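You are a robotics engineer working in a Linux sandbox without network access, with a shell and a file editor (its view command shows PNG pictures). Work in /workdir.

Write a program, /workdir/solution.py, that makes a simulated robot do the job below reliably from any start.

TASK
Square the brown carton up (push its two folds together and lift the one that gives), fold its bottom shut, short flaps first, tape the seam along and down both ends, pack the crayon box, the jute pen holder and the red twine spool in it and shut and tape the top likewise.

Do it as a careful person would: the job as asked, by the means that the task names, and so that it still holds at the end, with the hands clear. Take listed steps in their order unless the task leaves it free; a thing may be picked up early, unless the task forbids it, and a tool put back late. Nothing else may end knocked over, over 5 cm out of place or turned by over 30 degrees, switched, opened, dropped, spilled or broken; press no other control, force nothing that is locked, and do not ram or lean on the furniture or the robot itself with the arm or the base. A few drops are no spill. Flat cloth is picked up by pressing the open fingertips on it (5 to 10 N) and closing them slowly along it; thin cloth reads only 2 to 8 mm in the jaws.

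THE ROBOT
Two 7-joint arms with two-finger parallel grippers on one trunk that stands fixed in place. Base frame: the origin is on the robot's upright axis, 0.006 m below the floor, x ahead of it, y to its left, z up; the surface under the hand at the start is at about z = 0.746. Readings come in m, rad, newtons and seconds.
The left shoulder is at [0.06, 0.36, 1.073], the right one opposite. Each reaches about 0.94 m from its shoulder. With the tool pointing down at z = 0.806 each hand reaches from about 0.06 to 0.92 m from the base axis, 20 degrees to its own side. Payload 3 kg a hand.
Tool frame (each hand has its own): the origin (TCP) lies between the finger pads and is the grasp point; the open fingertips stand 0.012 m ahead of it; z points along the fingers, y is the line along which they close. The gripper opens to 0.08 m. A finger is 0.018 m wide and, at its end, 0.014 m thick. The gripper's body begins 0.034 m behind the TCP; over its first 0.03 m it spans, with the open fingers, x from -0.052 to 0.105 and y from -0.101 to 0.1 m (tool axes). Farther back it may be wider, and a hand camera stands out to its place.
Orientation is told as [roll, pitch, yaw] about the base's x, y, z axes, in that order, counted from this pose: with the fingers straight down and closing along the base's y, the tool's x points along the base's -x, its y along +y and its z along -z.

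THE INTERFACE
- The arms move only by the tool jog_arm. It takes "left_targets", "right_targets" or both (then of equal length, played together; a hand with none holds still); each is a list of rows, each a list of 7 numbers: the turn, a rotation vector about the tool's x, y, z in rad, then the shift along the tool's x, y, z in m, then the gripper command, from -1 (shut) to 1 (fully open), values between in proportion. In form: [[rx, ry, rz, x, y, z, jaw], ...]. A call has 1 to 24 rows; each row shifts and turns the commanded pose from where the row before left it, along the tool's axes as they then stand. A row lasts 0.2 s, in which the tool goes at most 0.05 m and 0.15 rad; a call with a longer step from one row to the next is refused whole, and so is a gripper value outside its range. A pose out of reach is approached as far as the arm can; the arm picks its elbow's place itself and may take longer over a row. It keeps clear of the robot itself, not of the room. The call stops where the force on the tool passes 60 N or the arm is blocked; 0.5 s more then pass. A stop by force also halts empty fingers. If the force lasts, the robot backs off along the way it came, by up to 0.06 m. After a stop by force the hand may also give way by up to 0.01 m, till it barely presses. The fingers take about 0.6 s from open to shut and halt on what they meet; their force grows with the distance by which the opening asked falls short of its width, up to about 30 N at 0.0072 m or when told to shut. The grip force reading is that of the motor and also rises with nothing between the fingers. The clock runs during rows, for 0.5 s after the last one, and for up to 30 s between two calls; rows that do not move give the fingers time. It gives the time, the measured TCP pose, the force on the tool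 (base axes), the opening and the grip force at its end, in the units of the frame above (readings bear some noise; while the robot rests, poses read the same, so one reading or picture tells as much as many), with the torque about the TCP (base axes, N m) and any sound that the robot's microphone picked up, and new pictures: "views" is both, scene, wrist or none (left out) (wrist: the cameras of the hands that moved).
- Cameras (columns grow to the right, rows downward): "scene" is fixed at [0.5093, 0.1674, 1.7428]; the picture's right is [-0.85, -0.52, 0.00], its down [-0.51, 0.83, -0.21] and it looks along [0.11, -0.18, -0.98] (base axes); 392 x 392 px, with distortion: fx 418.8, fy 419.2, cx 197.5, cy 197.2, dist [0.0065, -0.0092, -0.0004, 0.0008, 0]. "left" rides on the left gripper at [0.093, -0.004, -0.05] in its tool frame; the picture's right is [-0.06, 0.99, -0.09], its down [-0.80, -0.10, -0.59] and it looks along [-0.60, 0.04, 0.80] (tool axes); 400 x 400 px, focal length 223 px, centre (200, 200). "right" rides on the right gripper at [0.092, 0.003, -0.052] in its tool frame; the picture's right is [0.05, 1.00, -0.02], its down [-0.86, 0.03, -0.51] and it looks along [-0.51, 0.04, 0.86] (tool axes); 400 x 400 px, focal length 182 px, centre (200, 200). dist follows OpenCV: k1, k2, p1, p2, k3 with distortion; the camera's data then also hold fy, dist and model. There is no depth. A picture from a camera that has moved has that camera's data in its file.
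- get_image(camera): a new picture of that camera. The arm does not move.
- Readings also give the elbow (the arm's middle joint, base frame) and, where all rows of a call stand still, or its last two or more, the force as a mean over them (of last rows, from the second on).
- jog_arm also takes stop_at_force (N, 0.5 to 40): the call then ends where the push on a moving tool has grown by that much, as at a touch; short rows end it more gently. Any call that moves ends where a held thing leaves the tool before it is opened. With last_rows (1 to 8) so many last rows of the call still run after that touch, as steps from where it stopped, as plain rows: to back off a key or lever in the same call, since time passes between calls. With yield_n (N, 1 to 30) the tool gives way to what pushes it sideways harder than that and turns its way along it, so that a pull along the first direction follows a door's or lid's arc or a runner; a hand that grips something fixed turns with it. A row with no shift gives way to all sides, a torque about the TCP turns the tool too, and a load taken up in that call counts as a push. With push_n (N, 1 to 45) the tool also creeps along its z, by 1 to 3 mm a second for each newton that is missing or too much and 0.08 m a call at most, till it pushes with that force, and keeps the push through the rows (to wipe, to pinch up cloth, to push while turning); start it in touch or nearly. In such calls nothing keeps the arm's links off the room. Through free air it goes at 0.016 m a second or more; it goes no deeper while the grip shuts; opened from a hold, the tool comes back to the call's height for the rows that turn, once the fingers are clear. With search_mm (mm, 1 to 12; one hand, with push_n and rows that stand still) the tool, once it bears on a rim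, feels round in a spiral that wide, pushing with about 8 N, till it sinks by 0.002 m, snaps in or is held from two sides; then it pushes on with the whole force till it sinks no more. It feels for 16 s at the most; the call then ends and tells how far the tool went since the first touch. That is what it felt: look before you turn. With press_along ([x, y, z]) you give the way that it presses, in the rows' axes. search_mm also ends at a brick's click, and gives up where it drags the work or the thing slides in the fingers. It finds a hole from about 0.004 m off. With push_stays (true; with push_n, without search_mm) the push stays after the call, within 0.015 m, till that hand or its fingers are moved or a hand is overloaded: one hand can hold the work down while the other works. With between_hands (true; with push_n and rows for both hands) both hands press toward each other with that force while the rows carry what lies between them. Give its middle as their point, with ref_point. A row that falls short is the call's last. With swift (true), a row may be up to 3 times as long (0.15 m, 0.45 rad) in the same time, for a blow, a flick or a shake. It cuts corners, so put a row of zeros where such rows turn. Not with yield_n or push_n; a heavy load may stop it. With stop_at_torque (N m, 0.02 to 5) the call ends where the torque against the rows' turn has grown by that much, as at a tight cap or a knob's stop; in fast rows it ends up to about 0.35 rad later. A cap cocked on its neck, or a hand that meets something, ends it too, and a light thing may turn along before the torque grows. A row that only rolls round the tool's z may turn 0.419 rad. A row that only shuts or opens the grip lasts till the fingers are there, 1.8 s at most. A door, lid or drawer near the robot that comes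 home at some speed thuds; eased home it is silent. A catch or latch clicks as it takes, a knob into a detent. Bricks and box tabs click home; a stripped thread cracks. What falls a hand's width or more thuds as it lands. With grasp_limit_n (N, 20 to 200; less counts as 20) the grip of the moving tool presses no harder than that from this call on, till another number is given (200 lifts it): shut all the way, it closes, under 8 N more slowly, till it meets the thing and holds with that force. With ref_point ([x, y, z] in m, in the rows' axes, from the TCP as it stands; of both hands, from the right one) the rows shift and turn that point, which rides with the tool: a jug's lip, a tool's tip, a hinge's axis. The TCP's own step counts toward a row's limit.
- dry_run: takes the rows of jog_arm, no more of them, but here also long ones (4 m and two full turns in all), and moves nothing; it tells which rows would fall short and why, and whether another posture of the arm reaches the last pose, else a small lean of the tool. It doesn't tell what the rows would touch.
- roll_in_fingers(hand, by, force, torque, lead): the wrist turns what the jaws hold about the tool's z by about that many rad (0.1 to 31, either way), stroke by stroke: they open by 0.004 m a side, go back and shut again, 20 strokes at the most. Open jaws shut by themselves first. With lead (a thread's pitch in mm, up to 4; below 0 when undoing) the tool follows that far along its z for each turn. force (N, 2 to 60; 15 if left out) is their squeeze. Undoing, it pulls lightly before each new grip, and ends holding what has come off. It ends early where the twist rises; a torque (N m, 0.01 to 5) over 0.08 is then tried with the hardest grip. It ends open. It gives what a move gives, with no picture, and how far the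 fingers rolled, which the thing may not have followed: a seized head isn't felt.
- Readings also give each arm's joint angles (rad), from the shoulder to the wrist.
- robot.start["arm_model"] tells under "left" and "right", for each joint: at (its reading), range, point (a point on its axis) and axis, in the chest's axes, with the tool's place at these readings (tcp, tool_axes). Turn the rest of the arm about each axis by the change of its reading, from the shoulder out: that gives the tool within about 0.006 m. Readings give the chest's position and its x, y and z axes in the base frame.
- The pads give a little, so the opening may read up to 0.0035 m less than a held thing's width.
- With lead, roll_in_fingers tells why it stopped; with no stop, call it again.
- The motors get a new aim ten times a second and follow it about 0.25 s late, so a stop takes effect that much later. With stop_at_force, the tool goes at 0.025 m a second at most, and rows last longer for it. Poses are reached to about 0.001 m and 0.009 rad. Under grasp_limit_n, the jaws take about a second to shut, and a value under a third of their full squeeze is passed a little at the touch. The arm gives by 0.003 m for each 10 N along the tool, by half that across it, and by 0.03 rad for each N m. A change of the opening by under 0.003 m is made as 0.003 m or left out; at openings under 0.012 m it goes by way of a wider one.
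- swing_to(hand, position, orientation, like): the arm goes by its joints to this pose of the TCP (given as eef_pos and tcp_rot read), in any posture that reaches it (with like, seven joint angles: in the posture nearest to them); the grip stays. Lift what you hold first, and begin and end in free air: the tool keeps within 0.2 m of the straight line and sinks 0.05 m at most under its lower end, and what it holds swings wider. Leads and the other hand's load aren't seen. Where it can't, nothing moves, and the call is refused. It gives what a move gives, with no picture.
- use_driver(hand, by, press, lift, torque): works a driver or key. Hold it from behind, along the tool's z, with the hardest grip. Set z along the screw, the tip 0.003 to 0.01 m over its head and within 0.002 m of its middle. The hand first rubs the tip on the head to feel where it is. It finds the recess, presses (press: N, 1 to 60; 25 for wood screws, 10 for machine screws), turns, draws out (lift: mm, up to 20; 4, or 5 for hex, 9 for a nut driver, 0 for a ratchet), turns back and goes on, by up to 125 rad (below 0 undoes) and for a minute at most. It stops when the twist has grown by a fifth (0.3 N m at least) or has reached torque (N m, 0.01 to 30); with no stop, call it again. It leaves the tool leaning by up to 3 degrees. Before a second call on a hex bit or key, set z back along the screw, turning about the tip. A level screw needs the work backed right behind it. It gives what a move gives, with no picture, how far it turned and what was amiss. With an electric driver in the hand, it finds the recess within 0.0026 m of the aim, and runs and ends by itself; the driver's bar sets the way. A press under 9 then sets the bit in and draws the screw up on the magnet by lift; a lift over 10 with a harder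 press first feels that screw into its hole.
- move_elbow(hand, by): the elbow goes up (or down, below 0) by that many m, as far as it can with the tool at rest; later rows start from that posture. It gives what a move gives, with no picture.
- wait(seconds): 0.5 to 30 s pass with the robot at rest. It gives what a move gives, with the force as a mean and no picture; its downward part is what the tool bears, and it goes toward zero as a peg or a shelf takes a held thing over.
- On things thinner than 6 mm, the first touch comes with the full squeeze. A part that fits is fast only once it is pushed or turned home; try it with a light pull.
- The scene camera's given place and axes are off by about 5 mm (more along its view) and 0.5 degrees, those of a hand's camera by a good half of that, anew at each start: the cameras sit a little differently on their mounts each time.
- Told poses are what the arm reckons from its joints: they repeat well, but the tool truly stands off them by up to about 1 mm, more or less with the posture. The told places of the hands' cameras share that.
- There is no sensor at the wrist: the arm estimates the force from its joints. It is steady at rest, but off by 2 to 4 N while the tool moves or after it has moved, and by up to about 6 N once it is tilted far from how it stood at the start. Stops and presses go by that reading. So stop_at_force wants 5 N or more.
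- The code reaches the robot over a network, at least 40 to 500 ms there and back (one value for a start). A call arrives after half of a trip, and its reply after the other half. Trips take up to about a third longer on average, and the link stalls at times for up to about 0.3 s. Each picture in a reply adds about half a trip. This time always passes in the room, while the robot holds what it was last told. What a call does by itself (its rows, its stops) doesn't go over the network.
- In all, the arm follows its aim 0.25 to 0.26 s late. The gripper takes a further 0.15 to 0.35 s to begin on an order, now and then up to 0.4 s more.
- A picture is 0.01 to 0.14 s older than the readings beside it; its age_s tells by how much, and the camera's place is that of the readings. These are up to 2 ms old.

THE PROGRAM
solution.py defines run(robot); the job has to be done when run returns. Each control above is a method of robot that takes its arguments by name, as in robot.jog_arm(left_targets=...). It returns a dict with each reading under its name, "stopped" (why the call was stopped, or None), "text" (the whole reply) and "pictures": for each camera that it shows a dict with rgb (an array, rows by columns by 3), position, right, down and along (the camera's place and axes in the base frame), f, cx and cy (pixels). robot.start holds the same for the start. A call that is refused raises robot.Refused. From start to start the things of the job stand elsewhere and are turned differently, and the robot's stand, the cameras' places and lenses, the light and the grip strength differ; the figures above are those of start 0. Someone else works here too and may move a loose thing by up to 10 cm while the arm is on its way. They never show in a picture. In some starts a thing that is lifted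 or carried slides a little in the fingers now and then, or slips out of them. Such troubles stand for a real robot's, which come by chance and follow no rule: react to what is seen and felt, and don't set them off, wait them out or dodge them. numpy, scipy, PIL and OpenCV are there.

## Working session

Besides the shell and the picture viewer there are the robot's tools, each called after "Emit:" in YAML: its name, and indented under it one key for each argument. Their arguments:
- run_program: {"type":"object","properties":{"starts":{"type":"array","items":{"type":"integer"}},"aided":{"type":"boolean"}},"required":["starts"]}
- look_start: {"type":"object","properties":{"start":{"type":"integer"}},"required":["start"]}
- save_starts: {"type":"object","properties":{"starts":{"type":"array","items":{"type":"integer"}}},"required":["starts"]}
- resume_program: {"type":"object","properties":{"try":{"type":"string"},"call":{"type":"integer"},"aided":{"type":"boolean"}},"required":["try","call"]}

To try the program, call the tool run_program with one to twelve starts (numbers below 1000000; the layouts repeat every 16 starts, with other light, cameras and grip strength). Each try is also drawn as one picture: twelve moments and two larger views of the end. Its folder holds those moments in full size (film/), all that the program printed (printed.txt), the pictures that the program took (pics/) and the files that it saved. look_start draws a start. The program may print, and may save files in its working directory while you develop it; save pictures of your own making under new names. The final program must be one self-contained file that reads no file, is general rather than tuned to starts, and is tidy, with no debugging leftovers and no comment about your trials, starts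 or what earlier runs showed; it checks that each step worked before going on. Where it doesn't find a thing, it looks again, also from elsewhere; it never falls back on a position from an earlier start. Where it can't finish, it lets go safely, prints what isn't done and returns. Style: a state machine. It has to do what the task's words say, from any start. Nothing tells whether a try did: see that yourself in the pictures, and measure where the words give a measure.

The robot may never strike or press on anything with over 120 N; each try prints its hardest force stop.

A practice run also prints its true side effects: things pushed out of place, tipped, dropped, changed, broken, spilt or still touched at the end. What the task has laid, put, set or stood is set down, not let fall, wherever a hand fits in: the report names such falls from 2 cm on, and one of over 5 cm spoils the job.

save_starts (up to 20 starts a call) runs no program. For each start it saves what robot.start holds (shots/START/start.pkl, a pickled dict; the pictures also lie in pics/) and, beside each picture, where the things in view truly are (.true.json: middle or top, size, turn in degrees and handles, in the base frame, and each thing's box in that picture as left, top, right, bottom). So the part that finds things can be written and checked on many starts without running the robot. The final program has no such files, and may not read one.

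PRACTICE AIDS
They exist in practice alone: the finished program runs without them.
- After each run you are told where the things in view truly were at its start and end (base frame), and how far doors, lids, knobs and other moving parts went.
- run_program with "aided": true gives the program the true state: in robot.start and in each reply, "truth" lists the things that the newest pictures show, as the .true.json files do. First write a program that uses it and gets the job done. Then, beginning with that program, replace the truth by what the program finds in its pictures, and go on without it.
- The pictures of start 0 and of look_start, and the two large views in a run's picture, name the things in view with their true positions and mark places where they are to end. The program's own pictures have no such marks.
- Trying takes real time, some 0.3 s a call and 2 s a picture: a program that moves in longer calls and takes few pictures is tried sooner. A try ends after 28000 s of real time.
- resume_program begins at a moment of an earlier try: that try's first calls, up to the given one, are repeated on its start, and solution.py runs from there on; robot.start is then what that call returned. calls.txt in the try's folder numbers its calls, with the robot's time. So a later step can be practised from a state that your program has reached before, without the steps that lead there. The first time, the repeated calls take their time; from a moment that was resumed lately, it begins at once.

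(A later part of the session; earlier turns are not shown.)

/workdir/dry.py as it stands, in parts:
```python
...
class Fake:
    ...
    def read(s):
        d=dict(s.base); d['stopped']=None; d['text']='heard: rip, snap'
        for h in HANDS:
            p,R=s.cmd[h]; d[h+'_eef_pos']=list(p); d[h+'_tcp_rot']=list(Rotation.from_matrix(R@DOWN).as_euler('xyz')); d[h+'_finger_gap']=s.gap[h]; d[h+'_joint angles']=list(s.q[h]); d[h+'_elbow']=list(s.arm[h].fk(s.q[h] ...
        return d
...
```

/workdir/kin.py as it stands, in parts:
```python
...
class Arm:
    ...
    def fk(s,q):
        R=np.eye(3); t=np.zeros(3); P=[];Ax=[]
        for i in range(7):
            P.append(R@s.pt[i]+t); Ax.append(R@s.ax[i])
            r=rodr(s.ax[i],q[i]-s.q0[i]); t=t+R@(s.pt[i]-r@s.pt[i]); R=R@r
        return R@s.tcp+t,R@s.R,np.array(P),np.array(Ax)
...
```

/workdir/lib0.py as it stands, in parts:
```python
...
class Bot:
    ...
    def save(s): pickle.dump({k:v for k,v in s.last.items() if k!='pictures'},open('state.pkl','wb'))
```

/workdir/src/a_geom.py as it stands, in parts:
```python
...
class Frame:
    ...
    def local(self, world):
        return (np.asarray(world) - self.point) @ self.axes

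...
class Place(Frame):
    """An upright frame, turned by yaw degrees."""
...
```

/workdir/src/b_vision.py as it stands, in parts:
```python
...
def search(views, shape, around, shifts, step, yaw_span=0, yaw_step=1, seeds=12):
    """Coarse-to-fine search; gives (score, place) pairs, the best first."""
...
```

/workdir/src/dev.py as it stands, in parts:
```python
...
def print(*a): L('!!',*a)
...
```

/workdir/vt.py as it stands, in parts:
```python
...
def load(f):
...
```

```bash
cd /workdir && cat src/a_geom.py src/b_vision.py src/c_shapes.py src/d_carton.py src/dev.py
```

```text
from collections import Counter
from contextlib import suppress
from dataclasses import dataclass, replace
from itertools import cycle

import cv2
import numpy as np
from scipy.optimize import minimize
from scipy.spatial.transform import Rotation

X, Y, Z = np.eye(3)
DOWN = np.diag([-1.0, 1.0, -1.0])
HANDS = {"left": 1, "right": -1}
OPEN, TIP = 0.08, 0.012


def vec(*parts):
    return np.array(parts, float)


def unit(v):
    return v / np.linalg.norm(v)


def sin(degrees):
    return np.sin(np.radians(degrees))


def cos(degrees):
    return np.cos(np.radians(degrees))


def wrap(degrees, period=360):
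    return (degrees + period / 2) % period - period / 2


def bearing(v):
    return np.degrees(np.arctan2(v[1], v[0]))


def toward(degrees):
    return vec(cos(degrees), sin(degrees), 0)


def turn(axis, degrees):
    return Rotation.from_rotvec(unit(axis) * np.radians(degrees)).as_matrix()


def tool_axes(z, x):
    """The tool's orientation with the fingers along z and the camera on the side of x."""
    z = unit(z)
    x = unit(x - z * (x @ z))
    return np.column_stack([x, np.cross(z, x), z])


class Frame:
    """A point with three axes; as a pose of a hand it may also name the opening of the fingers."""

    def __init__(self, point, axes, gap=None):
        self.point, self.axes, self.gap = np.array(point, float), axes, gap

    def world(self, local):
        return self.point + np.asarray(local) @ self.axes.T

    def local(self, world):
        return (np.asarray(world) - self.point) @ self.axes

    def at(self, x=0.0, y=0.0, z=0.0):
        return self.world(vec(x, y, z))

    def shifted(self, shift, gap=None):
        return Frame(self.point + shift, self.axes, self.gap if gap is None else gap)


class Place(Frame):
    """An upright frame, turned by yaw degrees."""

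    def __init__(self, point, yaw=0.0):
        self.yaw, self.ahead, self.left = float(yaw), toward(yaw), toward(yaw + 90)
        super().__init__(point, np.column_stack([self.ahead, self.left, Z]))

    def moved(self, x=0.0, y=0.0, z=0.0, yaw=0.0):
        return Place(self.at(x, y, z), self.yaw + yaw)

    def distance(self, other):
        return np.linalg.norm((self.point - other.point)[:2])

    def way_to(self, other, steps=10):
        return [Place(self.point + (other.point - self.point) * k, self.yaw + wrap(other.yaw - self.yaw) * k)
                for k in np.arange(1, steps + 1) / steps]


class View:
    """One picture with its camera, and the maps that shapes are matched against."""

    def __init__(self, picture, tool=None, mount_error=(0, 0, 0)):
        self.origin = np.float32(picture["position"])
        self.axes = np.float32([picture["right"], picture["down"], picture["along"]])
        self.focal = np.float32([picture["f"], picture.get("fy") or picture["f"]])
        self.centre = np.float32([picture["cx"], picture["cy"]]) - 0.5
        self.dist = picture.get("dist")
        self.rgb = rgb = cv2.GaussianBlur(np.float32(picture["rgb"]), (0, 0), 0.8)
        gx, gy = (cv2.Scharr(np.log(rgb + 20), -1, *order) / 32 for order in ((1, 0), (0, 1)))
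        slope = np.sqrt((gx * gx + gy * gy).sum(2)) + 1e-6
        busy = slope / (slope + 0.08)
        redness = (rgb[..., 0] - rgb[..., 1]) / (rgb[..., 0] + rgb[..., 1] + 10)
        maps = np.dstack([(gy * gy - gx * gx).sum(2) / slope ** 2 * busy, -2 * (gx * gy).sum(2) / slope ** 2 * busy,
                          np.clip((redness - 0.3) / 0.12, 0, 1), busy])
        self.free = np.ones(slope.shape, np.float32)
        if tool is not None:
            self.origin += tool.axes @ mount_error
            self.hide_hand(tool)
        self.maps = {0: maps * self.free[..., None]}

    def hide_hand(self, tool):
        parts = [[(x, side * (tool.gap / 2 + y), z) for x in (-0.011, 0.011)
                  for y, z in ((-0.002, 0.013), (0.016, 0.013), (0.028, -0.04), (0.002, -0.04))] for side in (-1, 1)]
        parts.append([(0.022, y, z) for y in (-0.1, 0.1) for z in (-0.033, -0.08)])
        for corners in parts:
            cv2.fillConvexPoly(self.free, cv2.convexHull(np.int32(self.pixels(tool.world(corners)))), 0)

    def pixels(self, points):
        local = (np.float32(points) - self.origin) @ self.axes.T
        depth = np.maximum(local[..., 2], 0.01)
        x, y = local[..., 0] / depth, local[..., 1] / depth
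        if self.dist is not None:
            k1, k2, p1, p2, k3 = np.float32(self.dist)
            r = np.minimum(x * x + y * y, 1)
            gain = 1 + r * (k1 + r * (k2 + r * k3))
            x, y = x * gain + 2 * p1 * x * y + p2 * (r + 2 * x * x), y * gain + p1 * (r + 2 * y * y) + 2 * p2 * x * y
        return np.stack([x, y], -1) * self.focal + self.centre

    @staticmethod
    def sample(image, pixels):
        rows = np.clip(pixels, -9, 9999).reshape(-1, pixels.shape[-2], 2)
        return cv2.remap(image, rows, None, cv2.INTER_LINEAR).reshape(pixels.shape[:-1] + image.shape[2:])

    def blurred(self, blur):
        if blur not in self.maps:
            gain = np.hypot(1, blur / 1.5)
            self.maps[blur] = cv2.GaussianBlur(self.maps[0], (0, 0), blur) * np.float32([gain, gain, 1, 1])
        return self.maps[blur]

    def response(self, points, lines, tints, blur=0):
        """For each probe: how well the picture bears it out, and whether it is in view."""
        pixels = self.pixels(points)
        step = self.pixels(points + 0.002 * lines) - pixels
        dx, dy = step[..., 0], step[..., 1]
        seen = self.sample(self.blurred(blur), pixels)
        edge = (seen[..., 0] * (dx * dx - dy * dy) + seen[..., 1] * 2 * dx * dy) / (dx * dx + dy * dy + 1e-3)
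        return edge + (seen[..., 2:] * tints).sum(-1), self.sample(self.free, pixels)


# A shape is an array of probes: a point, the direction of an edge there, and weights for redness and for texture.

def edges(corners, spacing, closed=False):
    corners = np.array(corners, float)
    probes = []
    for a, b in zip(corners, np.roll(corners, -1, 0) if closed else corners[1:]):
        count = max(1, round(np.linalg.norm(b - a) / spacing))
        part = np.zeros((count, 8))
        part[:, :3] = a + (b - a) * (np.arange(count)[:, None] + 0.5) / count
        part[:, 3:6] = unit(b - a)
        probes.append(part)
    return np.vstack(probes)


def circle(centre, radius, count):
    angles = np.arange(count) * 360 / count
    probes = np.zeros((count, 8))
    probes[:, :3] = centre
    probes[:, :2] += radius * np.column_stack([cos(angles), sin(angles)])
    probes[:, 3:5] = np.column_stack([-sin(angles), cos(angles)])
    return probes


def oblong(x0, x1, y0, y1, z, spacing):
    return edges([(x0, y0, z), (x1, y0, z), (x1, y1, z), (x0, y1, z)], spacing, closed=True)


def tinted(probes, red=0.0, busy=0.0):
    probes[:, 3:] = (0, 0, 0, red, busy)
    return probes


def match(views, shape, place, blur=0, shifts=np.zeros((1, 3))):
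    """The mean response to a shape (or a list of them, one a view) at a place, for each of the shifts."""
    total = weight = 0
    for view, probes in zip(views, shape if isinstance(shape, list) else [shape] * len(views)):
        if len(probes):
            points = np.float32(place.world(probes[:, :3]) + shifts[:, None])
            borne, seen = view.response(points, np.float32(probes[:, 3:6] @ place.axes.T), probes[:, 6:], blur)
            total, weight = total + borne.sum(-1), weight + 0.75 * seen.sum(-1) + 0.25 * len(probes)
    return np.zeros(len(shifts)) + total / (weight + 1)


def square_grid(half_x, half_y, step):
    xs, ys = (np.arange(-round(half / step), round(half / step) + 1) * step for half in (half_x, half_y))
    return np.array([(x, y, 0) for x in xs for y in ys])


def scan(views, shape, around, shifts, yaws, blur, count=1):
    """The best few places, well apart, among the given shifts and turns of a place."""
    shifts = shifts @ around.axes.T
    scores = np.array([match(views, shape, around.moved(yaw=yaw), blur, shifts) for yaw in yaws])
    found = []
    for _ in range(count):
        i, j = np.unravel_index(scores.argmax(), scores.shape)
        found.append((scores[i, j], Place(around.point + shifts[j], around.yaw + yaws[i])))
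        scores[max(0, i - 1):i + 2, np.linalg.norm(shifts - shifts[j], axis=1) < 0.025] = -9
    return found


def search(views, shape, around, shifts, step, yaw_span=0, yaw_step=1, seeds=12):
    """Coarse-to-fine search; gives (score, place) pairs, the best first."""
    pixel = np.mean([np.linalg.norm(view.origin - around.point) / view.focal[0] for view in views])
    blur = lambda size: round(0.5 * size / pixel)
    yaws = np.arange(-round(yaw_span / yaw_step), round(yaw_span / yaw_step) + 1) * yaw_step
    found = scan(views, shape, around, shifts, yaws, blur(step), seeds)
    while step > 0.0008:
        step, yaw_step = step / 2, yaw_step / 2
        yaws = np.arange(-2, 3) * yaw_step if yaw_span else [0]
        found = [scan(views, shape, place, square_grid(2 * step, 2 * step, step), yaws, blur(step))[0]
                 for _, place in found]
        found = sorted(found, key=lambda pair: -pair[0])[:max(3, len(found) * 2 // 3)]
    return found


def polish(views, build, place, sizes, slack):
    """Refines a place together with the sizes that `build` takes, each within about its slack."""
    steps = np.r_[0.002, 0.002, 2, slack]

    def cost(change):
        x, y, yaw, *grown = change * steps
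        return 0.01 * change[3:] @ change[3:] - match(views, build(*np.add(sizes, grown)), place.moved(x, y, yaw=yaw))[0]

    fits = [minimize(cost, np.zeros(len(steps)), method="Nelder-Mead", options=dict(
        initial_simplex=np.eye(len(steps) + 1, len(steps), -1) * reach, xatol=0.05, fatol=0.001)) for reach in (1, -1)]
    x, y, yaw, *grown = min(fits, key=lambda fit: fit.fun).x * steps
    return place.moved(x, y, yaw=yaw), np.add(sizes, grown)


TABLE_HALF, SILL = 0.615, 0.035
TABLE = edges([(0.6, -TABLE_HALF, 0), (0, -TABLE_HALF, 0), (0, TABLE_HALF, 0), (0.6, TABLE_HALF, 0)], 0.03)

LEAFLET_HALF, LEAFLET_LEAN, LEAFLET_DEPTH, LEAFLET_TOP = 0.21, 0.152, 0.193, 0.265
LEAFLET = np.vstack([
    edges([(0, -LEAFLET_HALF, 0.002), (0, LEAFLET_HALF, 0.002)], 0.02),
    edges([(0, LEAFLET_HALF, 0.002), (LEAFLET_LEAN, LEAFLET_HALF, LEAFLET_TOP),
           (LEAFLET_LEAN, -LEAFLET_HALF, LEAFLET_TOP), (0, -LEAFLET_HALF, 0.002)], 0.03),
    tinted(edges([(0.035, -0.19, 0.06), (0.035, 0.19, 0.06)], 0.03), busy=1)])

# The flat carton about its middle: the folds lie at either end of y, the slots between the flaps nearer the left one.
FLAT_HALF, FLAT_DEPTH = 0.185, 0.13
FLAT = np.vstack([
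    edges([(-0.128, 0.186, 0.004), (-FLAT_DEPTH, 0.036, 0.009), (-FLAT_DEPTH, -0.184, 0.01),
           (FLAT_DEPTH, -0.184, 0.01), (FLAT_DEPTH, 0.036, 0.009), (0.128, 0.186, 0.004)], 0.02, closed=True),
    *(edges([(side * 0.06, 0.036, 0.009), (side * 0.12, 0.036, 0.009)], 0.012) for side in (-1, 1))])

# The tape gun about the point where it is gripped, x toward the roller, the roll on the side of y.
GUN_HUB, GUN_ROLLER = vec(0.077, 0.026, 0.054), vec(0.184, -0.036, 0.054)
GUN = np.vstack([
    circle(GUN_HUB, 0.037, 18), circle(GUN_HUB, 0.053, 12), circle(GUN_ROLLER, 0.01, 4),
    edges([(0.02, 0.011, 0.036), (-0.109, 0.011, 0.036), (-0.109, -0.011, 0.036), (0.02, -0.011, 0.036)], 0.015),
    tinted(circle(GUN_HUB, 0.025, 8), red=1), tinted(edges([(-0.1, 0, 0.036), (0.015, 0, 0.036)], 0.012), red=1),
    tinted(edges([(-0.01, 0.04, 0.03), (-0.13, 0.04, 0.03), (-0.13, -0.04, 0.03), (0.02, -0.04, 0.03)], 0.04), red=-1)])


def spool_shape(radius=0.0245, height=0.043):
    top = vec(0, 0, height)
    return np.vstack([
        circle(top * 0.9, radius, 16), circle(top * 0.1, radius, 8), circle(top, 0.008, 12),
        tinted(circle(top, 0.017, 6), red=1), tinted(circle(top * 0.15, 0.016, 8), red=1),
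        tinted(circle(top, 0.003, 6), red=-1), tinted(circle(top, 0.045, 8), red=-1)])


def holder_shape(radius=0.028, height=0.071):
    top = vec(0, 0, height)
    return np.vstack([
        circle(top, radius - 0.001, 12), circle(top, radius - 0.004, 16), circle(top * 0.03, radius, 8),
        tinted(circle(top, 0.014, 8), red=1), tinted(circle(top, 0.003, 6), red=1),
        tinted(circle(top * 0.05, 0.02, 6), red=-1), tinted(circle(top, radius + 0.007, 8), red=-1)])


def box_shape(half_length=0.05, half_width=0.025, height=0.024):
    def outline(margin, z, spacing):
        return oblong(-half_length - margin, half_length + margin, -half_width - margin, half_width + margin, z, spacing)

    return np.vstack([outline(0, height, 0.008), outline(0, 0, 0.025),
                      tinted(outline(-0.015, height, 0.012), red=-0.5, busy=1),
                      tinted(outline(0.025, height / 2, 0.03), busy=-1)])


PADS = np.vstack([edges([(0.0082, side * 0.042, 0.0105), (0.0082, side * 0.0495, 0.0105), (0.0082, side * 0.0495, -0.004),
                         (-0.0105, side * 0.0495, -0.004), (-0.0105, side * 0.043, -0.004)], 0.0015) for side in (-1, 1)])


def mount_error(shots):
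    """How far a hand's camera sits off its told place (tool axes), from (view, tool) pairs of the open fingertips."""
    view, tool = shots[0]
    sight = tool_axes(tool.local(view.origin), Y)
    best = np.zeros(3)
    for step, count, blur in ((0.001, 9, 1), (0.0002, 5, 0)):
        line = np.arange(-count, count + 1) * step
        shifts = best + np.stack(np.meshgrid(line, line, 2 * line), -1).reshape(-1, 3) @ sight.T
        best = shifts[sum(match([view], PADS, tool, blur, shifts @ tool.axes.T) for view, tool in shots).argmax()]
    return -best


HALF_LENGTH, HALF_WIDTH, FLAP, BOARD = 0.112, 0.077, 0.076, 0.0035
SHORT_HINGE, LONG_HINGE = 0.049, 0.053
WALLS = [(X, HALF_LENGTH, HALF_WIDTH, SHORT_HINGE), (-X, HALF_LENGTH, HALF_WIDTH, SHORT_HINGE),
         (Y, HALF_WIDTH, HALF_LENGTH, LONG_HINGE), (-Y, HALF_WIDTH, HALF_LENGTH, LONG_HINGE)]
SHORT, LONG = slice(0, 2), slice(2, 4)

# How the carton may stand: the way of its seam, and the way that the end which is being worked on faces.
STANCES = {"lying": (Y, -X), "across": (Y, Z), "along": (X, Z), "on end": (-Z, X)}


@dataclass
class Carton:
    """The opened carton. Flap angles are in degrees, 0 straight and 90 shut, in the order of WALLS."""

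    place: Place
    stance: str
    flaps: tuple = (0, 0, 0, 0)
    upright: bool = False
    skew: float = 0.0
    shut: bool = False

    @property
    def middle(self):
        if self.stance in ("lying", "on end"):
            return BOARD / 2 + (HALF_WIDTH if self.stance == "lying" else HALF_LENGTH)
        return LONG_HINGE + (BOARD / 2 if self.upright else FLAP)

    @property
    def top(self):
        return self.middle + LONG_HINGE + BOARD / 2

    def panels(self):
        """The corners of the four flaps and then of the four walls, in the frame of the place."""
        flaps, walls = [], []
        for (normal, reach, half, hinge), angle in zip(WALLS, self.flaps):
            side, crease = np.cross(Z, normal), normal * (reach + 0.001) + Z * hinge
            tip = crease + FLAP * (Z * cos(angle) - normal * sin(angle))
            foot = crease - Z * (hinge + LONG_HINGE + (0 if self.upright else FLAP))
            for group, end, span in ((flaps, tip, side * (half - 0.002)), (walls, foot, side * (half + 0.001))):
                group.append([crease - span, end - span, end + span, crease + span])
        seam, end = STANCES[self.stance]
        corners = np.array(flaps + walls) @ tool_axes(end, seam).T + Z * self.middle
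        across = np.cross(end, seam)
        return corners + (corners @ across)[..., None] * (across * (cos(self.skew) - 1) + seam * sin(self.skew))

    def shape(self, views, only=range(8), spacing=0.015):
        """For each view, the edges that it can see."""
        panels = self.panels()
        probes = np.vstack([edges(panels[i], spacing, closed=i >= 4 and abs(self.flaps[i - 4]) > 25) for i in only])
        base, u, v = panels[:, 0], panels[:, 1] - panels[:, 0], panels[:, 3] - panels[:, 0]
        inverse = np.linalg.inv(np.stack([u, v, np.cross(u, v)], 1))
        start = (probes[None, :, :3] - base[:, None]) @ inverse
        shapes = []
        for view in views:
            rays = self.place.local(view.origin) - probes[:, :3]
            rays = (rays / np.linalg.norm(rays, axis=1, keepdims=True)) @ inverse
            length = -start[..., 2:] / (rays[..., 2:] + 1e-9)
            inside = (np.abs((start + rays * length)[..., :2] - 0.5) < 0.52).all(-1)
            shapes.append(probes[~(inside & (length[..., 0] > 0.008)).any(0)])
        return shapes

    def tape_contrast(self, views):
        """How much more orange the seam's line is than the board beside it, from down one end to down the other."""
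        line = [(vec(x, 0, self.top), Z) for x in np.linspace(-0.1, 0.1, 11)]
        line += [(vec(end * (HALF_LENGTH + 0.002), 0, self.top - down), end * X) for end in (-1, 1) for down in (0.018, 0.032)]
        across = np.outer((-0.007, 0.007, -0.055, 0.055), Y)
        contrast = np.zeros((len(line), len(views)))
        for i, (point, normal) in enumerate(line):
            for j, view in enumerate(views):
                if unit(self.place.local(view.origin) - point) @ normal > 0.2:
                    red, _, blue = view.sample(view.rgb, view.pixels(self.place.world(point + across))).T
                    orange = (red - blue) / (red + blue + 10)
                    contrast[i, j] = orange[:2].min() - orange[2:].mean()
        return contrast.max(1)

    def with_flap(self, index, angle):
        return replace(self, flaps=tuple(angle if i == index else old for i, old in enumerate(self.flaps)))

    def fitted(self, views):
        """The carton in this stance as the views show it, and how well they do."""
        near = square_grid(0.12, 0.12, 0.012)
        carton = replace(self, place=search(views, self.shape(views), self.place, near, 0.012, 42, 6)[0][1])
        for _ in range(2):
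            if carton.stance == "lying":
                carton = max((replace(carton, skew=skew) for skew in range(-74, 76, 2)),
                             key=lambda c: match(views, c.shape(views), c.place, 1)[0])
            elif carton.stance != "on end":
                for i in () if carton.shut else (2, 3, 0, 1):
                    carton = max((carton.with_flap(i, angle) for angle in range(-99, 121, 3)),
                                 key=lambda c: match(views, c.shape(views, [i], 0.008), c.place, 1)[0]
                                 + 0.08 * (abs(c.flaps[i] - self.flaps[i]) < 25))
                carton = max((replace(carton, skew=skew, place=carton.place.moved(yaw=yaw))
                              for skew in range(-8, 9) for yaw in np.arange(-3, 3.1, 0.75)),
                             key=lambda c: match(views, c.shape(views), c.place)[0])
            score, place = search(views, carton.shape(views), carton.place, square_grid(0.02, 0.02, 0.004),
                                  0.004, 6, 2, seeds=3)[0]
            carton = replace(carton, place=place)
        return score, carton




# ---------------- DEV ONLY ----------------
import pickle, base64, zlib, traceback, sys, io
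np.set_printoptions(precision=3, suppress=True, linewidth=170)
_log=open('log.txt','w')
def L(*a): _log.write(' '.join(map(str,a))+'\n'); _log.flush()
def print(*a): L('!!',*a)
I=lambda v:','.join(str(int(round(x))) for x in v)
class Spy:
    def __init__(s,r,n): s.r=r; s.n=n; s.start=r.start; s.Refused=r.Refused; s.T={}; s.fresh=set(); s.note(r.start); s.pics=[]; s.job=None; s.state='x'
    def note(s,r):
        t=r.get('truth') or []
        if isinstance(t,dict): t=t['things']
        if t: s.T.update({x['name'].replace('brown carton ',''):x for x in t})
    def __getattr__(s,k):
        f=getattr(s.r,k)
        def g(**a):
            s.n+=1; r=f(**a); s.note(r)
            if 'left_elbow' in r: open('joints.txt','a').write(f"{s.n} {r['left_joint angles']} {r['left_elbow']} {r['right_joint angles']} {r['right_elbow']}\n")
            if k=='dry_run' and 'fall short' in r['text']: L('   dry',r['text'][:170])
            if k=='get_image':
                c=a['camera']; h=s.job.hands; t=None if c=='scene' else (h.pose(c).point,h.pose(c).axes,h.pose(c).gap,h.mount_error[c])
                pickle.dump((s.state,c,r['pictures'][c],t,dict(s.T)),open(f'p{s.n:03d}.pkl','wb'))
            return r
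        return g
    def truth(s,new=False):
        o=sorted([''.join(w[0] for w in n.split()[:2]).upper()+f"={t['now']:.0f}" for n,t in s.T.items() if 'now' in t and abs(t['now'])>0.5 and n not in('back wall','right wall')],key=lambda x:x[1]+x[0])
        old,s.old=s.__dict__.get('old',[]),list(o)
        if new: o=[x for x in o if x not in old and abs(int(x[3:]))>2]
        for n in('brown carton','back wall','red tape gun','crayon box','red twine spool','jute pen holder','carton leaflet'):
            t=s.T.get(n)
            if t:
                x=f"{n.split()[-1]}:{I(1000*np.array(t['centre']))}/{t.get('yaw') or 0:.0f}"+(f"/t{t['tilt']:.0f}" if t.get('tilt') else '')
                v=np.r_[1000*np.array(t['centre']),t.get('yaw') or 0,t.get('tilt') or 0]
                if abs(v-s.__dict__.get('o'+n,0)).max()>(3.5 if new else 1): o.append(x); s.__dict__['o'+n]=v
        return ' '.join(o)
P=lambda p:f'{I(p.point*1000)}/{p.yaw:.1f}'
class _Un(pickle.Unpickler):
    def persistent_load(s,k): return globals()[k]
class _Pk(pickle.Pickler):
    def persistent_id(s,o): return o.__name__ if isinstance(o,type) and globals().get(o.__name__) is o and o.__module__==Job.__module__ else None
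def run(robot):
    spy=Spy(robot,RESUME[0] if RESUME else 0)
    mv=Hands.move
    def move(h,ways,*a,**k):
        n=len(h.heard); r=None
        try: r=mv(h,ways,*a,**k); return r
        finally:
            f=sys._getframe(1)
            while f.f_code.co_name in('one','both','grip','through','roll','move'): f=f.f_back
            o=f'  {spy.n} {f.f_code.co_name}:{f.f_lineno}'
            for c in ways:
                p=h.pose(c); t=ways[c][-1]; o+=f" | {c[0]} {I(p.point*1000)} "+(f"e={I((p.point-t.point)*1000)} r={np.degrees(np.linalg.norm(h.row(p,t)[:3])):.0f} " if np.abs(np.array(h.row(p,t)[:6])*(.1,.1,.1,1,1,1)).max()>0.0025 else '')+f"F={I(h.force(c))} g={p.gap*1000:.0f}"+(f" T={np.array(h.state[c+'_wrist_torque'])@p.axes[:,2]:.2f}" if 0.018<p.gap<0.026 else '')
            L(o,h.heard[n:].replace('heard: ',''),(h.state['stopped'] or '').replace('stopped in ','').replace('the force on the tool ','')[:60],spy.truth(True),*[l for l in h.state['text'].splitlines() if not l.startswith(('t:','left','right','chest','heard','hardest','stop','truth','pic'))][:2])
    Hands.move=move
    def spyon(o,name,fmt):
        f=o[name] if isinstance(o,dict) else getattr(o,name)
        def g(*a,**k): r=f(*a,**k); L('  >',spy.n,name,fmt(r,*a)); return r
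        o.__setitem__(name,g) if isinstance(o,dict) else setattr(o,name,g)
    def cf(r,*a):
        c=r[1]; o=f'{r[0]:.2f} {c.stance} {P(c.place)} {c.flaps} skew {c.skew} moved {I(1000*a[0].place.local(c.place.point)[:2])}'
        if 'back wall' in spy.T and 'brown carton' in spy.T: o+=' err '+I(1000*(c.place.point-(np.array(spy.T['brown carton']['centre'])+spy.T['brown carton' if c.stance=='lying' else 'back wall']['centre'])/2)[:2])
        return o
    spyon(Carton,'fitted',cf)
    spyon(Carton,'tape_contrast',lambda r,*a:I(r*100))
    spyon(Thing,'find',lambda r,*a:f'{a[0].name} {r[0]:.2f} {P(r[1])}')
    spyon(globals(),'polish',lambda r,*a:f'{P(r[0])} {np.round(r[1]*1000,1)}')
    spyon(Job,'see_flat',lambda r,j,*a:P(j.room.flat))
    spyon(Room,'choose_work_place',lambda r,m:f'work {P(m.work)} flat {P(m.flat)} table {P(m.table)} leaflet {P(m.leaflet)}')
    job=Job(spy); first=None
    if RESUME:
        name,d,hd=_Un(io.BytesIO(zlib.decompress(base64.b64decode(RESUME[1])))).load(); job.__dict__.update(d); job.hands.__dict__.update(hd); first=getattr(job,name)
    spy.job=job; st=Job.step
    def step(j,state):
        name=spy.state=state.__name__; L(f"== {spy.n} {name} t={j.hands.state['t']:.0f}",spy.truth())
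        f=open(f's{spy.n:03d}_{name}.pkl','wb'); _Pk(f).dump((name,{k:v for k,v in j.__dict__.items() if k!='hands'},{k:v for k,v in j.hands.__dict__.items() if k not in('robot','state')})); f.close()
        if name in STOP and spy.n>(RESUME[0] if RESUME else 0): return None
        return st(j,state)
    Job.step=step
    try: job.run(first)
    except Exception: L('EXC',traceback.format_exc()[-900:])
    L('== end',spy.n,spy.truth())
```

```bash
cd /workdir && ls runs/068_start24 runs/068_start24/film | head -60; cat sm.sh; cat lg.sh; grep -n "choose_work_place" runs/06[025]_*/log.txt | cut -c1-200; bash lg.sh 068_start24 64 90 220
```

```text
runs/068_start24:
calls.txt
film
film.png
joints.txt
log.txt
p068.pkl
p069.pkl
pics
printed.txt
s064_stand_up.pkl
s088_recover.pkl
solution.py

runs/068_start24/film:
00_0s.png
01_19s.png
02_33s.png
03_53s.png
04_65s.png
05_80s.png
06_99s.png
07_111s.png
08_127s.png
09_154s.png
10_172s.png
11_185s.png
# sm.sh N : summary of last N runs
for d in $(ls -d /workdir/runs/*|sort -V|tail -$1); do echo "# $(basename $d) parks $(grep -c ' park:.*' $d/log.txt) $(grep tape_contrast $d/log.txt | awk '{n=split($4,a,","); m=99; for(i=1;i<=11;i++) if(a[i]+0<m) m=a[i]; printf "[%s: %s %s,%s %s,%s]",$2,m,a[12],a[13],a[14],a[15]}') snaps $(grep -o snap $d/log.txt | wc -l)"; awk '{n=($1=="=="||$1==">")?$2:$1; if(n+0>0)c=n+0} /^(!!|EXC|[A-Za-z]*Error)/{print "   ",c,$0}' $d/log.txt | sed 's/; the commanded pose.*//' | cut -c1-130; done
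# lg.sh RUN from to : log lines by call number
awk -v a=$2 -v b=$3 '{n=($1=="=="||$1==">")?$2:$1; if(n+0>0)c=n+0; if(c>=a&&c<=b)print}' /workdir/runs/$1*/log.txt | grep -v ' rest:.*g=80 *$' | sed 's/stops so far.*//; s/  */ /g; s/:[0-9]* |/ |/' | cut -c1-${4:-200}
runs/060_start24/log.txt:13:  > 13 choose_work_place work 620,-105,732/-20.0 flat 441,-499,732/-42.0 table 326,-365,732/-38.8 leaflet 645,-647,732/-39.0
runs/060_start26/log.txt:13:  > 13 choose_work_place work 570,10,738/0.0 flat 586,34,738/9.2 table 425,50,738/6.0 leaflet 793,77,738/9.3
runs/060_start28/log.txt:13:  > 13 choose_work_place work 620,20,742/-10.0 flat 676,25,742/17.0 table 503,4,742/4.4 leaflet 930,20,742/4.4
runs/060_start30/log.txt:13:  > 13 choose_work_place work 575,-5,739/0.0 flat 633,107,739/53.8 table 348,52,739/2.7 leaflet 834,-1,739/-16.2
runs/060_start31/log.txt:13:  > 13 choose_work_place work 590,0,732/-5.0 flat 615,-24,732/-15.2 table 465,3,732/-0.7 leaflet 957,-28,732/-15.3
runs/062_start18/log.txt:13:  > 13 choose_work_place work 545,0,737/-4.0 flat 558,-101,737/-18.5 table 385,-53,737/-5.4 leaflet 829,-117,737/-7.6
runs/062_start24/log.txt:13:  > 13 choose_work_place work 550,-265,732/2.0 flat 441,-500,732/-42.0 table 326,-365,732/-38.6 leaflet 645,-647,732/-39.0
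runs/062_start25/log.txt:13:  > 13 choose_work_place work 465,30,742/-6.0 flat 499,-126,742/3.8 table 315,-67,742/-4.6 leaflet 740,-118,742/-4.6
runs/062_start26/log.txt:13:  > 13 choose_work_place work 555,15,737/-14.0 flat 586,34,737/9.5 table 425,51,737/6.0 leaflet 793,77,737/9.3
runs/065_start24/log.txt:13:  > 13 choose_work_place work 540,-280,732/4.0 flat 441,-500,732/-42.2 table 325,-366,732/-38.8 leaflet 645,-647,732/-39.0
runs/065_start25/log.txt:13:  > 13 choose_work_place work 465,30,742/-6.0 flat 499,-126,742/3.8 table 316,-67,742/-4.5 leaflet 740,-119,742/-4.5
runs/065_start27/log.txt:13:  > 13 choose_work_place work 565,-5,739/-4.0 flat 601,37,739/0.2 table 423,56,739/4.2 leaflet 849,66,739/4.2
runs/065_start28/log.txt:13:  > 13 choose_work_place work 630,0,741/-18.0 flat 676,26,741/17.0 table 503,4,741/4.4 leaflet 932,19,741/5.1
runs/065_start29/log.txt:13:  > 13 choose_work_place work 605,-15,745/-12.0 flat 661,-115,745/13.0 table 471,-73,745/-5.2 leaflet 920,-118,745/0.5
runs/065_start30/log.txt:13:  > 13 choose_work_place work 520,15,740/0.0 flat 632,107,740/53.8 table 349,51,740/2.5 leaflet 834,-2,740/-15.9
runs/065_start31/log.txt:13:  > 13 choose_work_place work 590,0,732/-10.0 flat 614,-24,732/-15.0 table 466,2,732/-0.6 leaflet 959,-19,732/-16.6
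runs/065_start32/log.txt:13:  > 13 choose_work_place work 555,-5,747/-2.0 flat 587,-136,747/0.8 table 406,-64,747/-2.9 leaflet 865,-57,747/-22.4
== 64 stand_up t=134 LW=74 carton:545,-298,733/-87 wall:548,-340,881/0 box:751,-341,742/-10 spool:708,-117,753/10 holder:734,-221,765/153
 > 69 fitted 0.43 lying 544,-303,732/2.6 (0, 0, 0, 0) skew 14 moved 2,-21 err -1,-5
 70 roll_over | l 536,-131,990 F=-3,-1,1 g=30 | r 553,-475,990 F=-2,1,-2 g=29 
 72 roll_over | l 538,-154,960 F=-3,1,1 g=30 | r 553,-482,960 F=-3,1,-2 g=29 
 74 roll_over | l 537,-154,850 F=-3,0,1 g=30 | r 553,-481,850 F=-4,1,-1 g=29 
 75 roll_over | l 541,-174,851 e=2,8,1 r=1 F=-3,19,6 g=29 | r 551,-430,853 e=1,-6,3 r=1 F=-1,-12,7 g=30 LW=84 carton:547,-288,733/-88 wall:548,-305,886/0
 77 roll_over | l 575,-153,869 e=0,5,-2 r=0 F=-4,10,-2 g=30 | r 586,-404,871 e=1,-5,0 r=0 F=-3,-9,-1 g=29 LW=90 carton:461,-283,867/-88/t89 wall:614,-277,868/0
 78 roll_over | l 570,-133,860 e=-3,-3,-1 r=1 F=-2,1,1 g=30 | r 587,-427,860 F=-4,2,-1 g=29 LW=88 carton:460,-281,860/-87/t90 wall:614,-278,860/0 the left forearm leant on something, up to 17 N
!! stand_up: the left forearm leant on something, up to 17 N
 79 retrace | l 578,-151,870 e=4,7,-1 r=0 F=-4,7,0 g=30 | r 586,-402,871 e=1,-3,0 r=0 F=-2,-5,-3 g=29 LW=90 carton:461,-282,869/-87/t90 wall:614,-275,869/0 the left forearm leant on something, up to 30 N
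 80 retrace | l 570,-156,887 e=2,5,-2 r=0 F=-4,16,-1 g=30 | r 579,-408,888 e=0,-5,-1 r=0 F=-2,-13,-3 g=29 LW=89 carton:453,-287,886/-87/t90 wall:607,-280,886/0
 82 retrace | l 542,-177,856 e=3,6,6 r=0 F=-4,22,15 g=28 | r 550,-429,852 e=0,-5,2 r=1 F=1,-15,6 g=30 LW=90 carton:547,-302,733/-88 wall:547,-303,886/0
 83 retrace | l 538,-158,851 e=0,-3,1 r=0 F=-2,2,0 g=30 | r 552,-478,850 e=-1,3,0 r=0 F=-3,2,-1 g=29 LW=74 wall:547,-345,881/0
 84 retrace | l 538,-158,961 e=1,-3,0 r=0 F=-2,0,0 g=30 | r 552,-478,960 e=0,3,0 r=0 F=-4,1,-2 g=29 
 85 retrace | l 536,-134,992 e=0,-3,2 r=0 F=-2,0,1 g=30 | r 552,-472,990 F=-2,1,-2 g=29 
 86 retrace | l 404,-140,1134 e=1,-3,2 r=0 F=-1,0,1 g=80 | r 421,-441,1132 F=0,0,-1 g=80 
 87 let_go | l 404,-140,1134 e=1,-3,2 r=0 F=-1,0,1 g=80 
 88 let_go | r 421,-442,1132 F=0,0,-1 g=80 
== 88 recover t=185 LW=74
!! Not done: squaring the carton, shutting and taping the bottom, packing the crayon box, packing the twine spool, packing the pen holder, shutting and taping the top
== end 88 LW=74
```

Emit:
look_start:
  start: 24

```text
t: 0.0
left_eef_pos: [0.5312, -0.1026, 1.0821]
left_tcp_rot: [0.0, 0.0, 0.0]
left_wrist_force: [0.0, 0.0, 0.0]
left_wrist_torque: [0.0, 0.0, 0.0]
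left_finger_gap: 0.0799
left_grasp_force: 0.0
left_joint angles: [0.799, 0.34, -0.026, 1.58, 0.009, 1.222, 0.771]
left_elbow: [0.189, 0.23, 1.343]
right_eef_pos: [0.3447, -0.503, 1.0933]
right_tcp_rot: [0.0, 0.002, 0.002]
right_wrist_force: [0.0, 0.0, 0.0]
right_wrist_torque: [0.0, 0.0, 0.0]
right_finger_gap: 0.0799
right_grasp_force: 0.1
right_joint angles: [-0.445, -0.759, -0.017, 2.691, -0.014, 1.211, -0.454]
right_elbow: [-0.0829, -0.293, 1.359]
chest position: [0.0, -0.0, 1.0731]
chest axes: [[1.0, 0.0003, 0.0], [-0.0003, 1.0, 0.0], [0.0, 0.0, 1.0]]
pictures: runs/069_start24/pics/000_scene.png, runs/069_start24/pics/000_right.png, runs/069_start24/pics/000_left.png
```

```bash
cd /workdir && cat runs/068_start24/joints.txt | sed -n 1,16p; cat kin.py; cat dry.py; cat dryall.sh
```

```text
65 [-0.089, 0.188, 1.131, 1.822, -0.206, 1.161, 0.293] [0.1598, 0.294, 1.3768] [0.36, -0.712, -0.511, 2.499, -0.269, 1.25, -0.902] [-0.068, -0.451, 1.359]
66 [0.574, 0.096, 0.41, 1.819, -0.056, 1.154, 0.185] [0.1311, 0.2751, 1.3799] [0.36, -0.712, -0.511, 2.499, -0.267, 1.251, -0.901] [-0.068, -0.451, 1.359]
67 [0.574, 0.096, 0.412, 1.819, -0.056, 1.154, 0.187] [0.1311, 0.2751, 1.3799] [-0.075, -0.618, -0.157, 2.505, -0.014, 1.215, -1.134] [-0.057, -0.3639, 1.3781]
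70 [0.101, 0.435, 0.721, 1.99, 1.086, 0.374, -0.222] [0.2431, 0.2872, 1.3329] [-0.347, 0.236, -0.15, 2.046, 0.756, 1.466, -0.871] [0.2, -0.424, 1.3611]
71 [0.304, 0.384, 0.49, 1.976, 1.206, 0.452, -0.278] [0.226, 0.2671, 1.339] [-0.347, 0.236, -0.15, 2.046, 0.754, 1.466, -0.871] [0.2, -0.424, 1.3611]
72 [0.051, 0.665, 0.656, 1.943, 1.953, 0.925, -1.187] [0.304, 0.2971, 1.281] [-0.562, 0.641, -0.077, 1.808, 1.044, 2.011, -1.016] [0.272, -0.5009, 1.2769]
73 [0.37, 0.567, 0.288, 1.958, 2.066, 1.089, -1.114] [0.2719, 0.253, 1.2971] [-0.562, 0.641, -0.077, 1.81, 1.042, 2.009, -1.016] [0.272, -0.5009, 1.2769]
74 [0.379, 0.826, 0.265, 1.852, 2.063, 1.157, -1.257] [0.3182, 0.234, 1.2289] [-0.567, 0.881, -0.059, 1.702, 1.012, 1.932, -1.133] [0.3069, -0.523, 1.211]
75 [0.424, 0.845, 0.253, 1.796, 2.084, 1.119, -1.236] [0.3149, 0.2221, 1.2229] [-0.52, 0.815, -0.023, 1.831, 1.059, 1.855, -1.157] [0.3079, -0.504, 1.23]
76 [0.262, 0.819, 0.387, 1.782, 1.96, 1.058, 0.389] [0.3248, 0.2569, 1.233] [-0.384, 0.757, -0.115, 1.822, 1.164, 1.894, 0.473] [0.3128, -0.472, 1.2461]
77 [0.262, 0.864, 0.375, 1.751, 1.944, 1.072, 0.38] [0.3319, 0.256, 1.22] [-0.358, 0.806, -0.133, 1.789, 1.183, 1.892, 0.459] [0.323, -0.4698, 1.2331]
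78 [0.229, 0.853, 0.37, 1.801, 1.929, 1.108, 0.36] [0.3342, 0.265, 1.223] [-0.389, 0.857, -0.138, 1.724, 1.161, 1.92, 0.463] [0.3259, -0.482, 1.2181]
79 [0.255, 0.86, 0.38, 1.752, 1.948, 1.058, 0.384] [0.332, 0.2572, 1.2208] [-0.363, 0.806, -0.122, 1.785, 1.175, 1.89, 0.463] [0.323, -0.4709, 1.233]
80 [0.253, 0.819, 0.398, 1.782, 1.958, 1.042, 0.393] [0.326, 0.258, 1.2329] [-0.37, 0.757, -0.131, 1.824, 1.166, 1.899, 0.471] [0.314, -0.4702, 1.2469]
81 [0.419, 0.812, 0.257, 1.806, 2.082, 1.115, -1.21] [0.311, 0.2251, 1.2331] [-0.499, 0.771, -0.038, 1.855, 1.075, 1.859, -1.134] [0.3041, -0.496, 1.242]
82 [0.422, 0.841, 0.258, 1.791, 2.089, 1.124, -1.229] [0.315, 0.2219, 1.2242] [-0.506, 0.81, -0.038, 1.841, 1.068, 1.854, -1.159] [0.3081, -0.5009, 1.2311]
import numpy as np, pickle
from scipy.spatial.transform import Rotation as Rot
def rodr(a,t):
    K=np.array([[0,-a[2],a[1]],[a[2],0,-a[0]],[-a[1],a[0],0]]); return np.eye(3)+np.sin(t)*K+(1-np.cos(t))*K@K
class Arm:
    def __init__(s,start,h):
        m=start['arm_model'][h]; c=np.array(start['chest position'])
        s.q0=np.array(m['at']); s.pt=np.array(m['point'])+c; s.ax=np.array(m['axis']); s.ax/=np.linalg.norm(s.ax,axis=1)[:,None]
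        s.tcp=np.array(m['tcp'])+c; s.R=Rot.from_matrix(np.array(m['tool_axes']).T).as_matrix(); s.lo,s.hi=np.array(m['range']).T
        s.nom=np.array([0,0.2,0,2.2,0,1.2,-0.78])
    def fk(s,q):
        R=np.eye(3); t=np.zeros(3); P=[];Ax=[]
        for i in range(7):
            P.append(R@s.pt[i]+t); Ax.append(R@s.ax[i])
            r=rodr(s.ax[i],q[i]-s.q0[i]); t=t+R@(s.pt[i]-r@s.pt[i]); R=R@r
        return R@s.tcp+t,R@s.R,np.array(P),np.array(Ax)
    def ik(s,p,R,q,it=30,null=0.0):
        q=np.array(q,float)
        for k in range(it):
            p0,R0,P,Ax=s.fk(q); e=np.r_[p-p0,0.3*Rot.from_matrix(R@R0.T).as_rotvec()]
            if np.linalg.norm(e)<2e-4 and k>0: break
            J=np.vstack([np.cross(Ax,p0-P).T,0.3*Ax.T]); Ji=J.T@np.linalg.inv(J@J.T+1e-4*np.eye(6))
            d0=Ji@e; sat=((q<=s.lo+1e-6)&(d0<0))|((q>=s.hi-1e-6)&(d0>0))
            if sat.any(): J[:,sat]=0; Ji=J.T@np.linalg.inv(J@J.T+1e-4*np.eye(6))
            dq=Ji@e+(np.eye(7)-Ji@J)@(s.nom-q)*(null if k==0 else 0)
            q=np.clip(q+dq*min(1,0.3/np.abs(dq).max()),s.lo,s.hi)
        return q,np.linalg.norm(e)
    def follow(s,q,p,R,null=0.0):
        p0,R0,_,_=s.fk(q); rv=Rot.from_matrix(R0.T@R).as_rotvec(); n=int(max(np.linalg.norm(p-p0)/0.04,np.linalg.norm(rv)/0.14))+1; worst=0
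        for k in range(1,n+1):
            q,e=s.ik(p0+(p-p0)*k/n,R0@Rot.from_rotvec(rv*k/n).as_matrix(),q,null=null); worst=max(worst,e)
        return q,worst
"""dry.py RUN [v]: kinematic dry run of the real program from RUN's feel_table state; prints per-state worst IK error / clearances"""
import warnings;warnings.simplefilter('ignore')
import sys,glob,pickle,io,os,numpy as np
from kin import Arm
exec(''.join(open(f).read() for f in sorted(glob.glob('src/?_*.py'))))
np.set_printoptions(precision=2,suppress=True,linewidth=170)
class _Un(pickle.Unpickler):
    def persistent_load(s,k): return globals()[k]
P=lambda p:f'{np.int32(p.point*1000)}/{p.yaw:.0f}'
class Fake:
    class Refused(Exception): pass
    def __init__(s):
        st=pickle.load(open('shots/0/start.pkl','rb')); s.arm={h:Arm(st,h) for h in HANDS}; s.base=st
        s.q={h:np.array(st[h+'_joint angles']) for h in HANDS}; s.cmd={h:s.arm[h].fk(s.q[h])[:2] for h in HANDS}; s.gap=dict.fromkeys(HANDS,.08); s.start=s.read(); s.worst={}; s.job=None
    def read(s):
        d=dict(s.base); d['stopped']=None; d['text']='heard: rip, snap'
        for h in HANDS:
            p,R=s.cmd[h]; d[h+'_eef_pos']=list(p); d[h+'_tcp_rot']=list(Rotation.from_matrix(R@DOWN).as_euler('xyz')); d[h+'_finger_gap']=s.gap[h]; d[h+'_joint angles']=list(s.q[h]); d[h+'_elbow']=list(s.arm[h].fk(s.q[h])[2][3])
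        return d
    def balls(s,h):
        p,R,J,A=s.arm[h].fk(s.q[h]); c,r=hand_balls(Frame(p,R,s.gap[h])); w=J[5]; e=J[3]
        L=[e+(w-e)*k for k in np.linspace(0,1,6)]+[p-R[:,2]*.27]
        return np.vstack([c,L]),np.r_[r,[.07,.065,.06,.06,.06,.06,.05]]
    def note(s,k,v):
        f=sys._getframe(1)
        while not isinstance(f.f_locals.get('self'),Job) or f.f_code.co_name in('through','roll','<lambda>','<genexpr>'): f=f.f_back
        if v<s.worst.get(k,(9,))[0]: s.worst[k]=(v,f'{f.f_code.co_name}:{f.f_lineno-f.f_code.co_firstlineno}')
    def check(s):
        B={h:s.balls(h) for h in HANDS}; m=s.job.room
        s.note('arms',(np.linalg.norm(B['left'][0][:,None]-B['right'][0],axis=2)-B['left'][1][:,None]-B['right'][1]).min())
        for h,(c,r) in B.items():
            s.note(h[0]+'leaf',(m.from_leaflet(c)-r).min()-.01); s.note(h[0]+'wall',(TABLE_HALF-m.table.local(c)[:,1]-r).min())
            s.note(h[0]+'body',(np.linalg.norm(c[:-4,:2],axis=1)-r[:-4]).min()-.07)
            q=s.q[h]; a=s.arm[h]; mm=np.minimum(q-a.lo,a.hi-q); s.note(f'{h[0]}q{mm.argmin()+1}',(mm.min()-.05)/10)
    def jog_arm(s,left_targets=None,right_targets=None,**k):
        for i in range(len(left_targets or right_targets)):
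            for h,rows in(('left',left_targets),('right',right_targets)):
                if not rows: continue
                r=rows[i]; p,R=s.cmd[h]; s.cmd[h]=(p+R@r[3:6],R@Rotation.from_rotvec(r[:3]).as_matrix()); s.gap[h]=(r[6]+1)*.04
                s.q[h],e=s.arm[h].ik(*s.cmd[h],s.q[h],null=0.02); s.note(h[0]+'IK',.002-e)
            s.check()
        d=s.read()
        if k.get('stop_at_force')==6: d['stopped']='as much as was asked'; d[h+'_eef_pos'][2]=d['left_eef_pos'][2]*0+d[h+'_eef_pos'][2]
        return d
    def dry_run(s,**k):
        (h,rows),=k.items(); h=h[:-8]; q=s.q[h]; p,R=s.cmd[h]
        for r in rows:
            p,R=p+R@r[3:6],R@Rotation.from_rotvec(r[:3]).as_matrix(); q,e=s.arm[h].follow(q,p,R,.02)
            if e>.004: return {'text':'fall short'}
        return {'text':''}
    def swing_to(s,hand,position,orientation,like):
        R=Rotation.from_euler('xyz',orientation).as_matrix()@DOWN; a=s.arm[hand]; q=s.q[hand]; nom=a.nom; a.nom=np.array(like)
        q,e=a.follow(q,np.array(position),R)
        for _ in range(12): q,e=a.ik(np.array(position),R,q,null=.3)
        a.nom=nom
        if e>.003: raise s.Refused
        s.q[hand]=q; s.cmd[hand]=(np.array(position),R); return s.read()
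def see_flat(j): j.rest(j.flat_lookout() if hasattr(j,'flat_lookout') else Place(j.room.flat.point,j.room.flat.yaw/2),0.3); return 0
def mock():
    Job.see_thing=lambda *a:True; Job.lost_hold=lambda j:False
    globals()['search']=lambda v,sh,pl,*a,**k:[(1,pl)]
    Carton.fitted=lambda c,v:(1,c); Carton.tape_contrast=lambda c,v:np.ones(15)
    Hands.view=lambda *a:None
    def grip(h,hand,gap,**o):
        h.one(hand,h.aim[hand].shifted(0,gap)); return sys._getframe(1).f_locals.get('thing',Gun).width if 'thing' in sys._getframe(1).f_locals else .003
    Hands.grip=grip
    def pr(j,end,z,pitch): j.roll((end*.132,z,pitch),(end*.118,z,pitch)); return end*.118
    Job.press_roller=pr; Room.set_height=lambda *a:None
def go(run,work=None,verbose=True):
    f=sorted(x for x in glob.glob('runs/*/s0[01]*_feel_table.pkl') if int(x.split('start')[1].split('/')[0])%16==int(run) and x[5:8]>='049')
    R=Fake(); j=Job(R)
    if f: j.room=_Un(open(f[-1],'rb')).load()[1]['room']
    else:
        for k,(p,y) in pickle.load(open('rooms.pkl','rb'))[int(run)].items():
            if k in('flat','table','leaflet'): setattr(j.room,k,Place(p,y))
            else: getattr(j.room,k).place=Place(p,y)
    R.job=j; m=j.room; m.backed=1; j.stand_back()
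    print('\n#',run,end='')
    if 0: print(run,'table',P(m.table),'flat',P(m.flat),'leaf',P(m.leaflet),*[P(t.place) for t in m.loose])
    if work: m.choose_work_place=lambda:setattr(m,'work',Place((*work[:2],m.table.point[2]),work[2]))
    st=j.feel_table; tot=0
    for _ in range(30):
        R.worst={}; n=st.__name__; was=[t.place for t in(m.gun,m.holder,m.spool,m.box)]
        try: st=st()
        except Setback as e: print('  !!',n,e); break
        bad=[f'{k}={v*1000:.0f}@{w}' for k,(v,w) in R.worst.items() if v<0]; tot+=sum(min(v,0) for v,w in R.worst.values())
        if n=='feel_table': bad.append('work '+P(m.work))
        if n=='make_room': bad+=[t.name.split()[1]+P(t.place) for t,w in zip((m.gun,m.holder,m.spool,m.box),was) if t.place is not w]
        if bad and verbose: print('  ',n,*bad,end=';')
        if st is None: break
    return j
mock()
if __name__=='__main__':
    for r in sys.argv[1].split(','): go(r,*map(eval,sys.argv[2:]))
cd /workdir; for n in ${@:-$(seq 0 15)}; do (OMP_NUM_THREADS=1 python3 dry.py $n > /tmp/dry$n.txt 2>&1) & done; wait; for n in ${@:-$(seq 0 15)}; do cat /tmp/dry$n.txt; done | sed 's/  */ /g; s/make_room //g; s/feel_table //' | cut -c1-520
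```

View /workdir/runs/068_start24/film/09_154s.png

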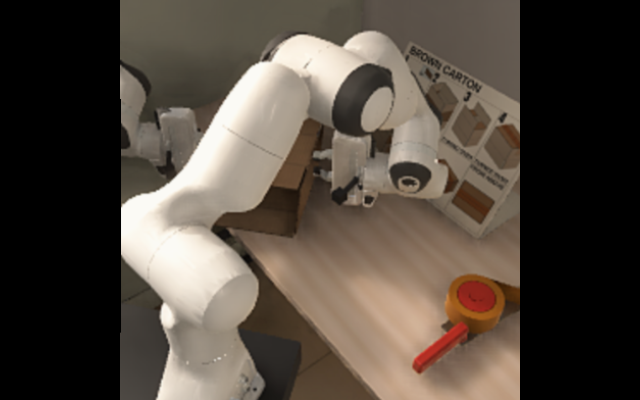

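```bash
cd /workdir && cat > t.py <<'E'
import re,pickle,numpy as np,glob,sys
from kin import Arm
exec(open('src/a_geom.py').read())
np.set_printoptions(precision=3,suppress=True,linewidth=170)
st=pickle.load(open('shots/0/start.pkl','rb')); A=Arm(st,'left'); T=Place((.326,-.365,0),-38.8)
S=np.array([(0.075,0,.055),(0.095,-.05,.022),(.085,-.11,.022),(.052,-.18,.05),(0,-.22,.06)])
for run in sys.argv[1:]:
  lean={int(l.split()[0]) for l in open(f'runs/{run}/log.txt') if 'leant' in l and l.split()[0].isdigit()}
  for l in open(f'runs/{run}/joints.txt'):
    n=int(l.split()[0]); q=eval(re.search(r'\[.*?\]',l).group())
    if not 69<n<80: continue
    p,R,J,Ax=A.fk(q); y=-Ax[5]; z=Ax[4]
    c=T.local(J[5]+S[:,:1]*y+S[:,1:2]*z); c[:,1]+=S[:,2]
    print(run[:3],n,'*' if n in lean else ' ',' | '.join(str(np.int32(v*1000)) for v in c), (y@T.axes).round(2))
E
python3 t.py 065_start24 067_start24 068_start24; python3 - <<'E'
from PIL import Image
a=[Image.open(f'/workdir/runs/069_start24/pics/000_{c}.png').resize((600,600)) for c in('scene','left')]
m=Image.new('RGB',(1200,600)); m.paste(a[0],(0,0)); m.paste(a[1],(600,0)); m.save('/workdir/v/a.png')
E
```

```text
Traceback (most recent call last):
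  File "/workdir/t.py", line 9, in <module>
    for l in open(f'runs/{run}/joints.txt'):
             ~~~~^^^^^^^^^^^^^^^^^^^^^^^^^^
FileNotFoundError: [Errno 2] No such file or directory: 'runs/065_start24/joints.txt'
```

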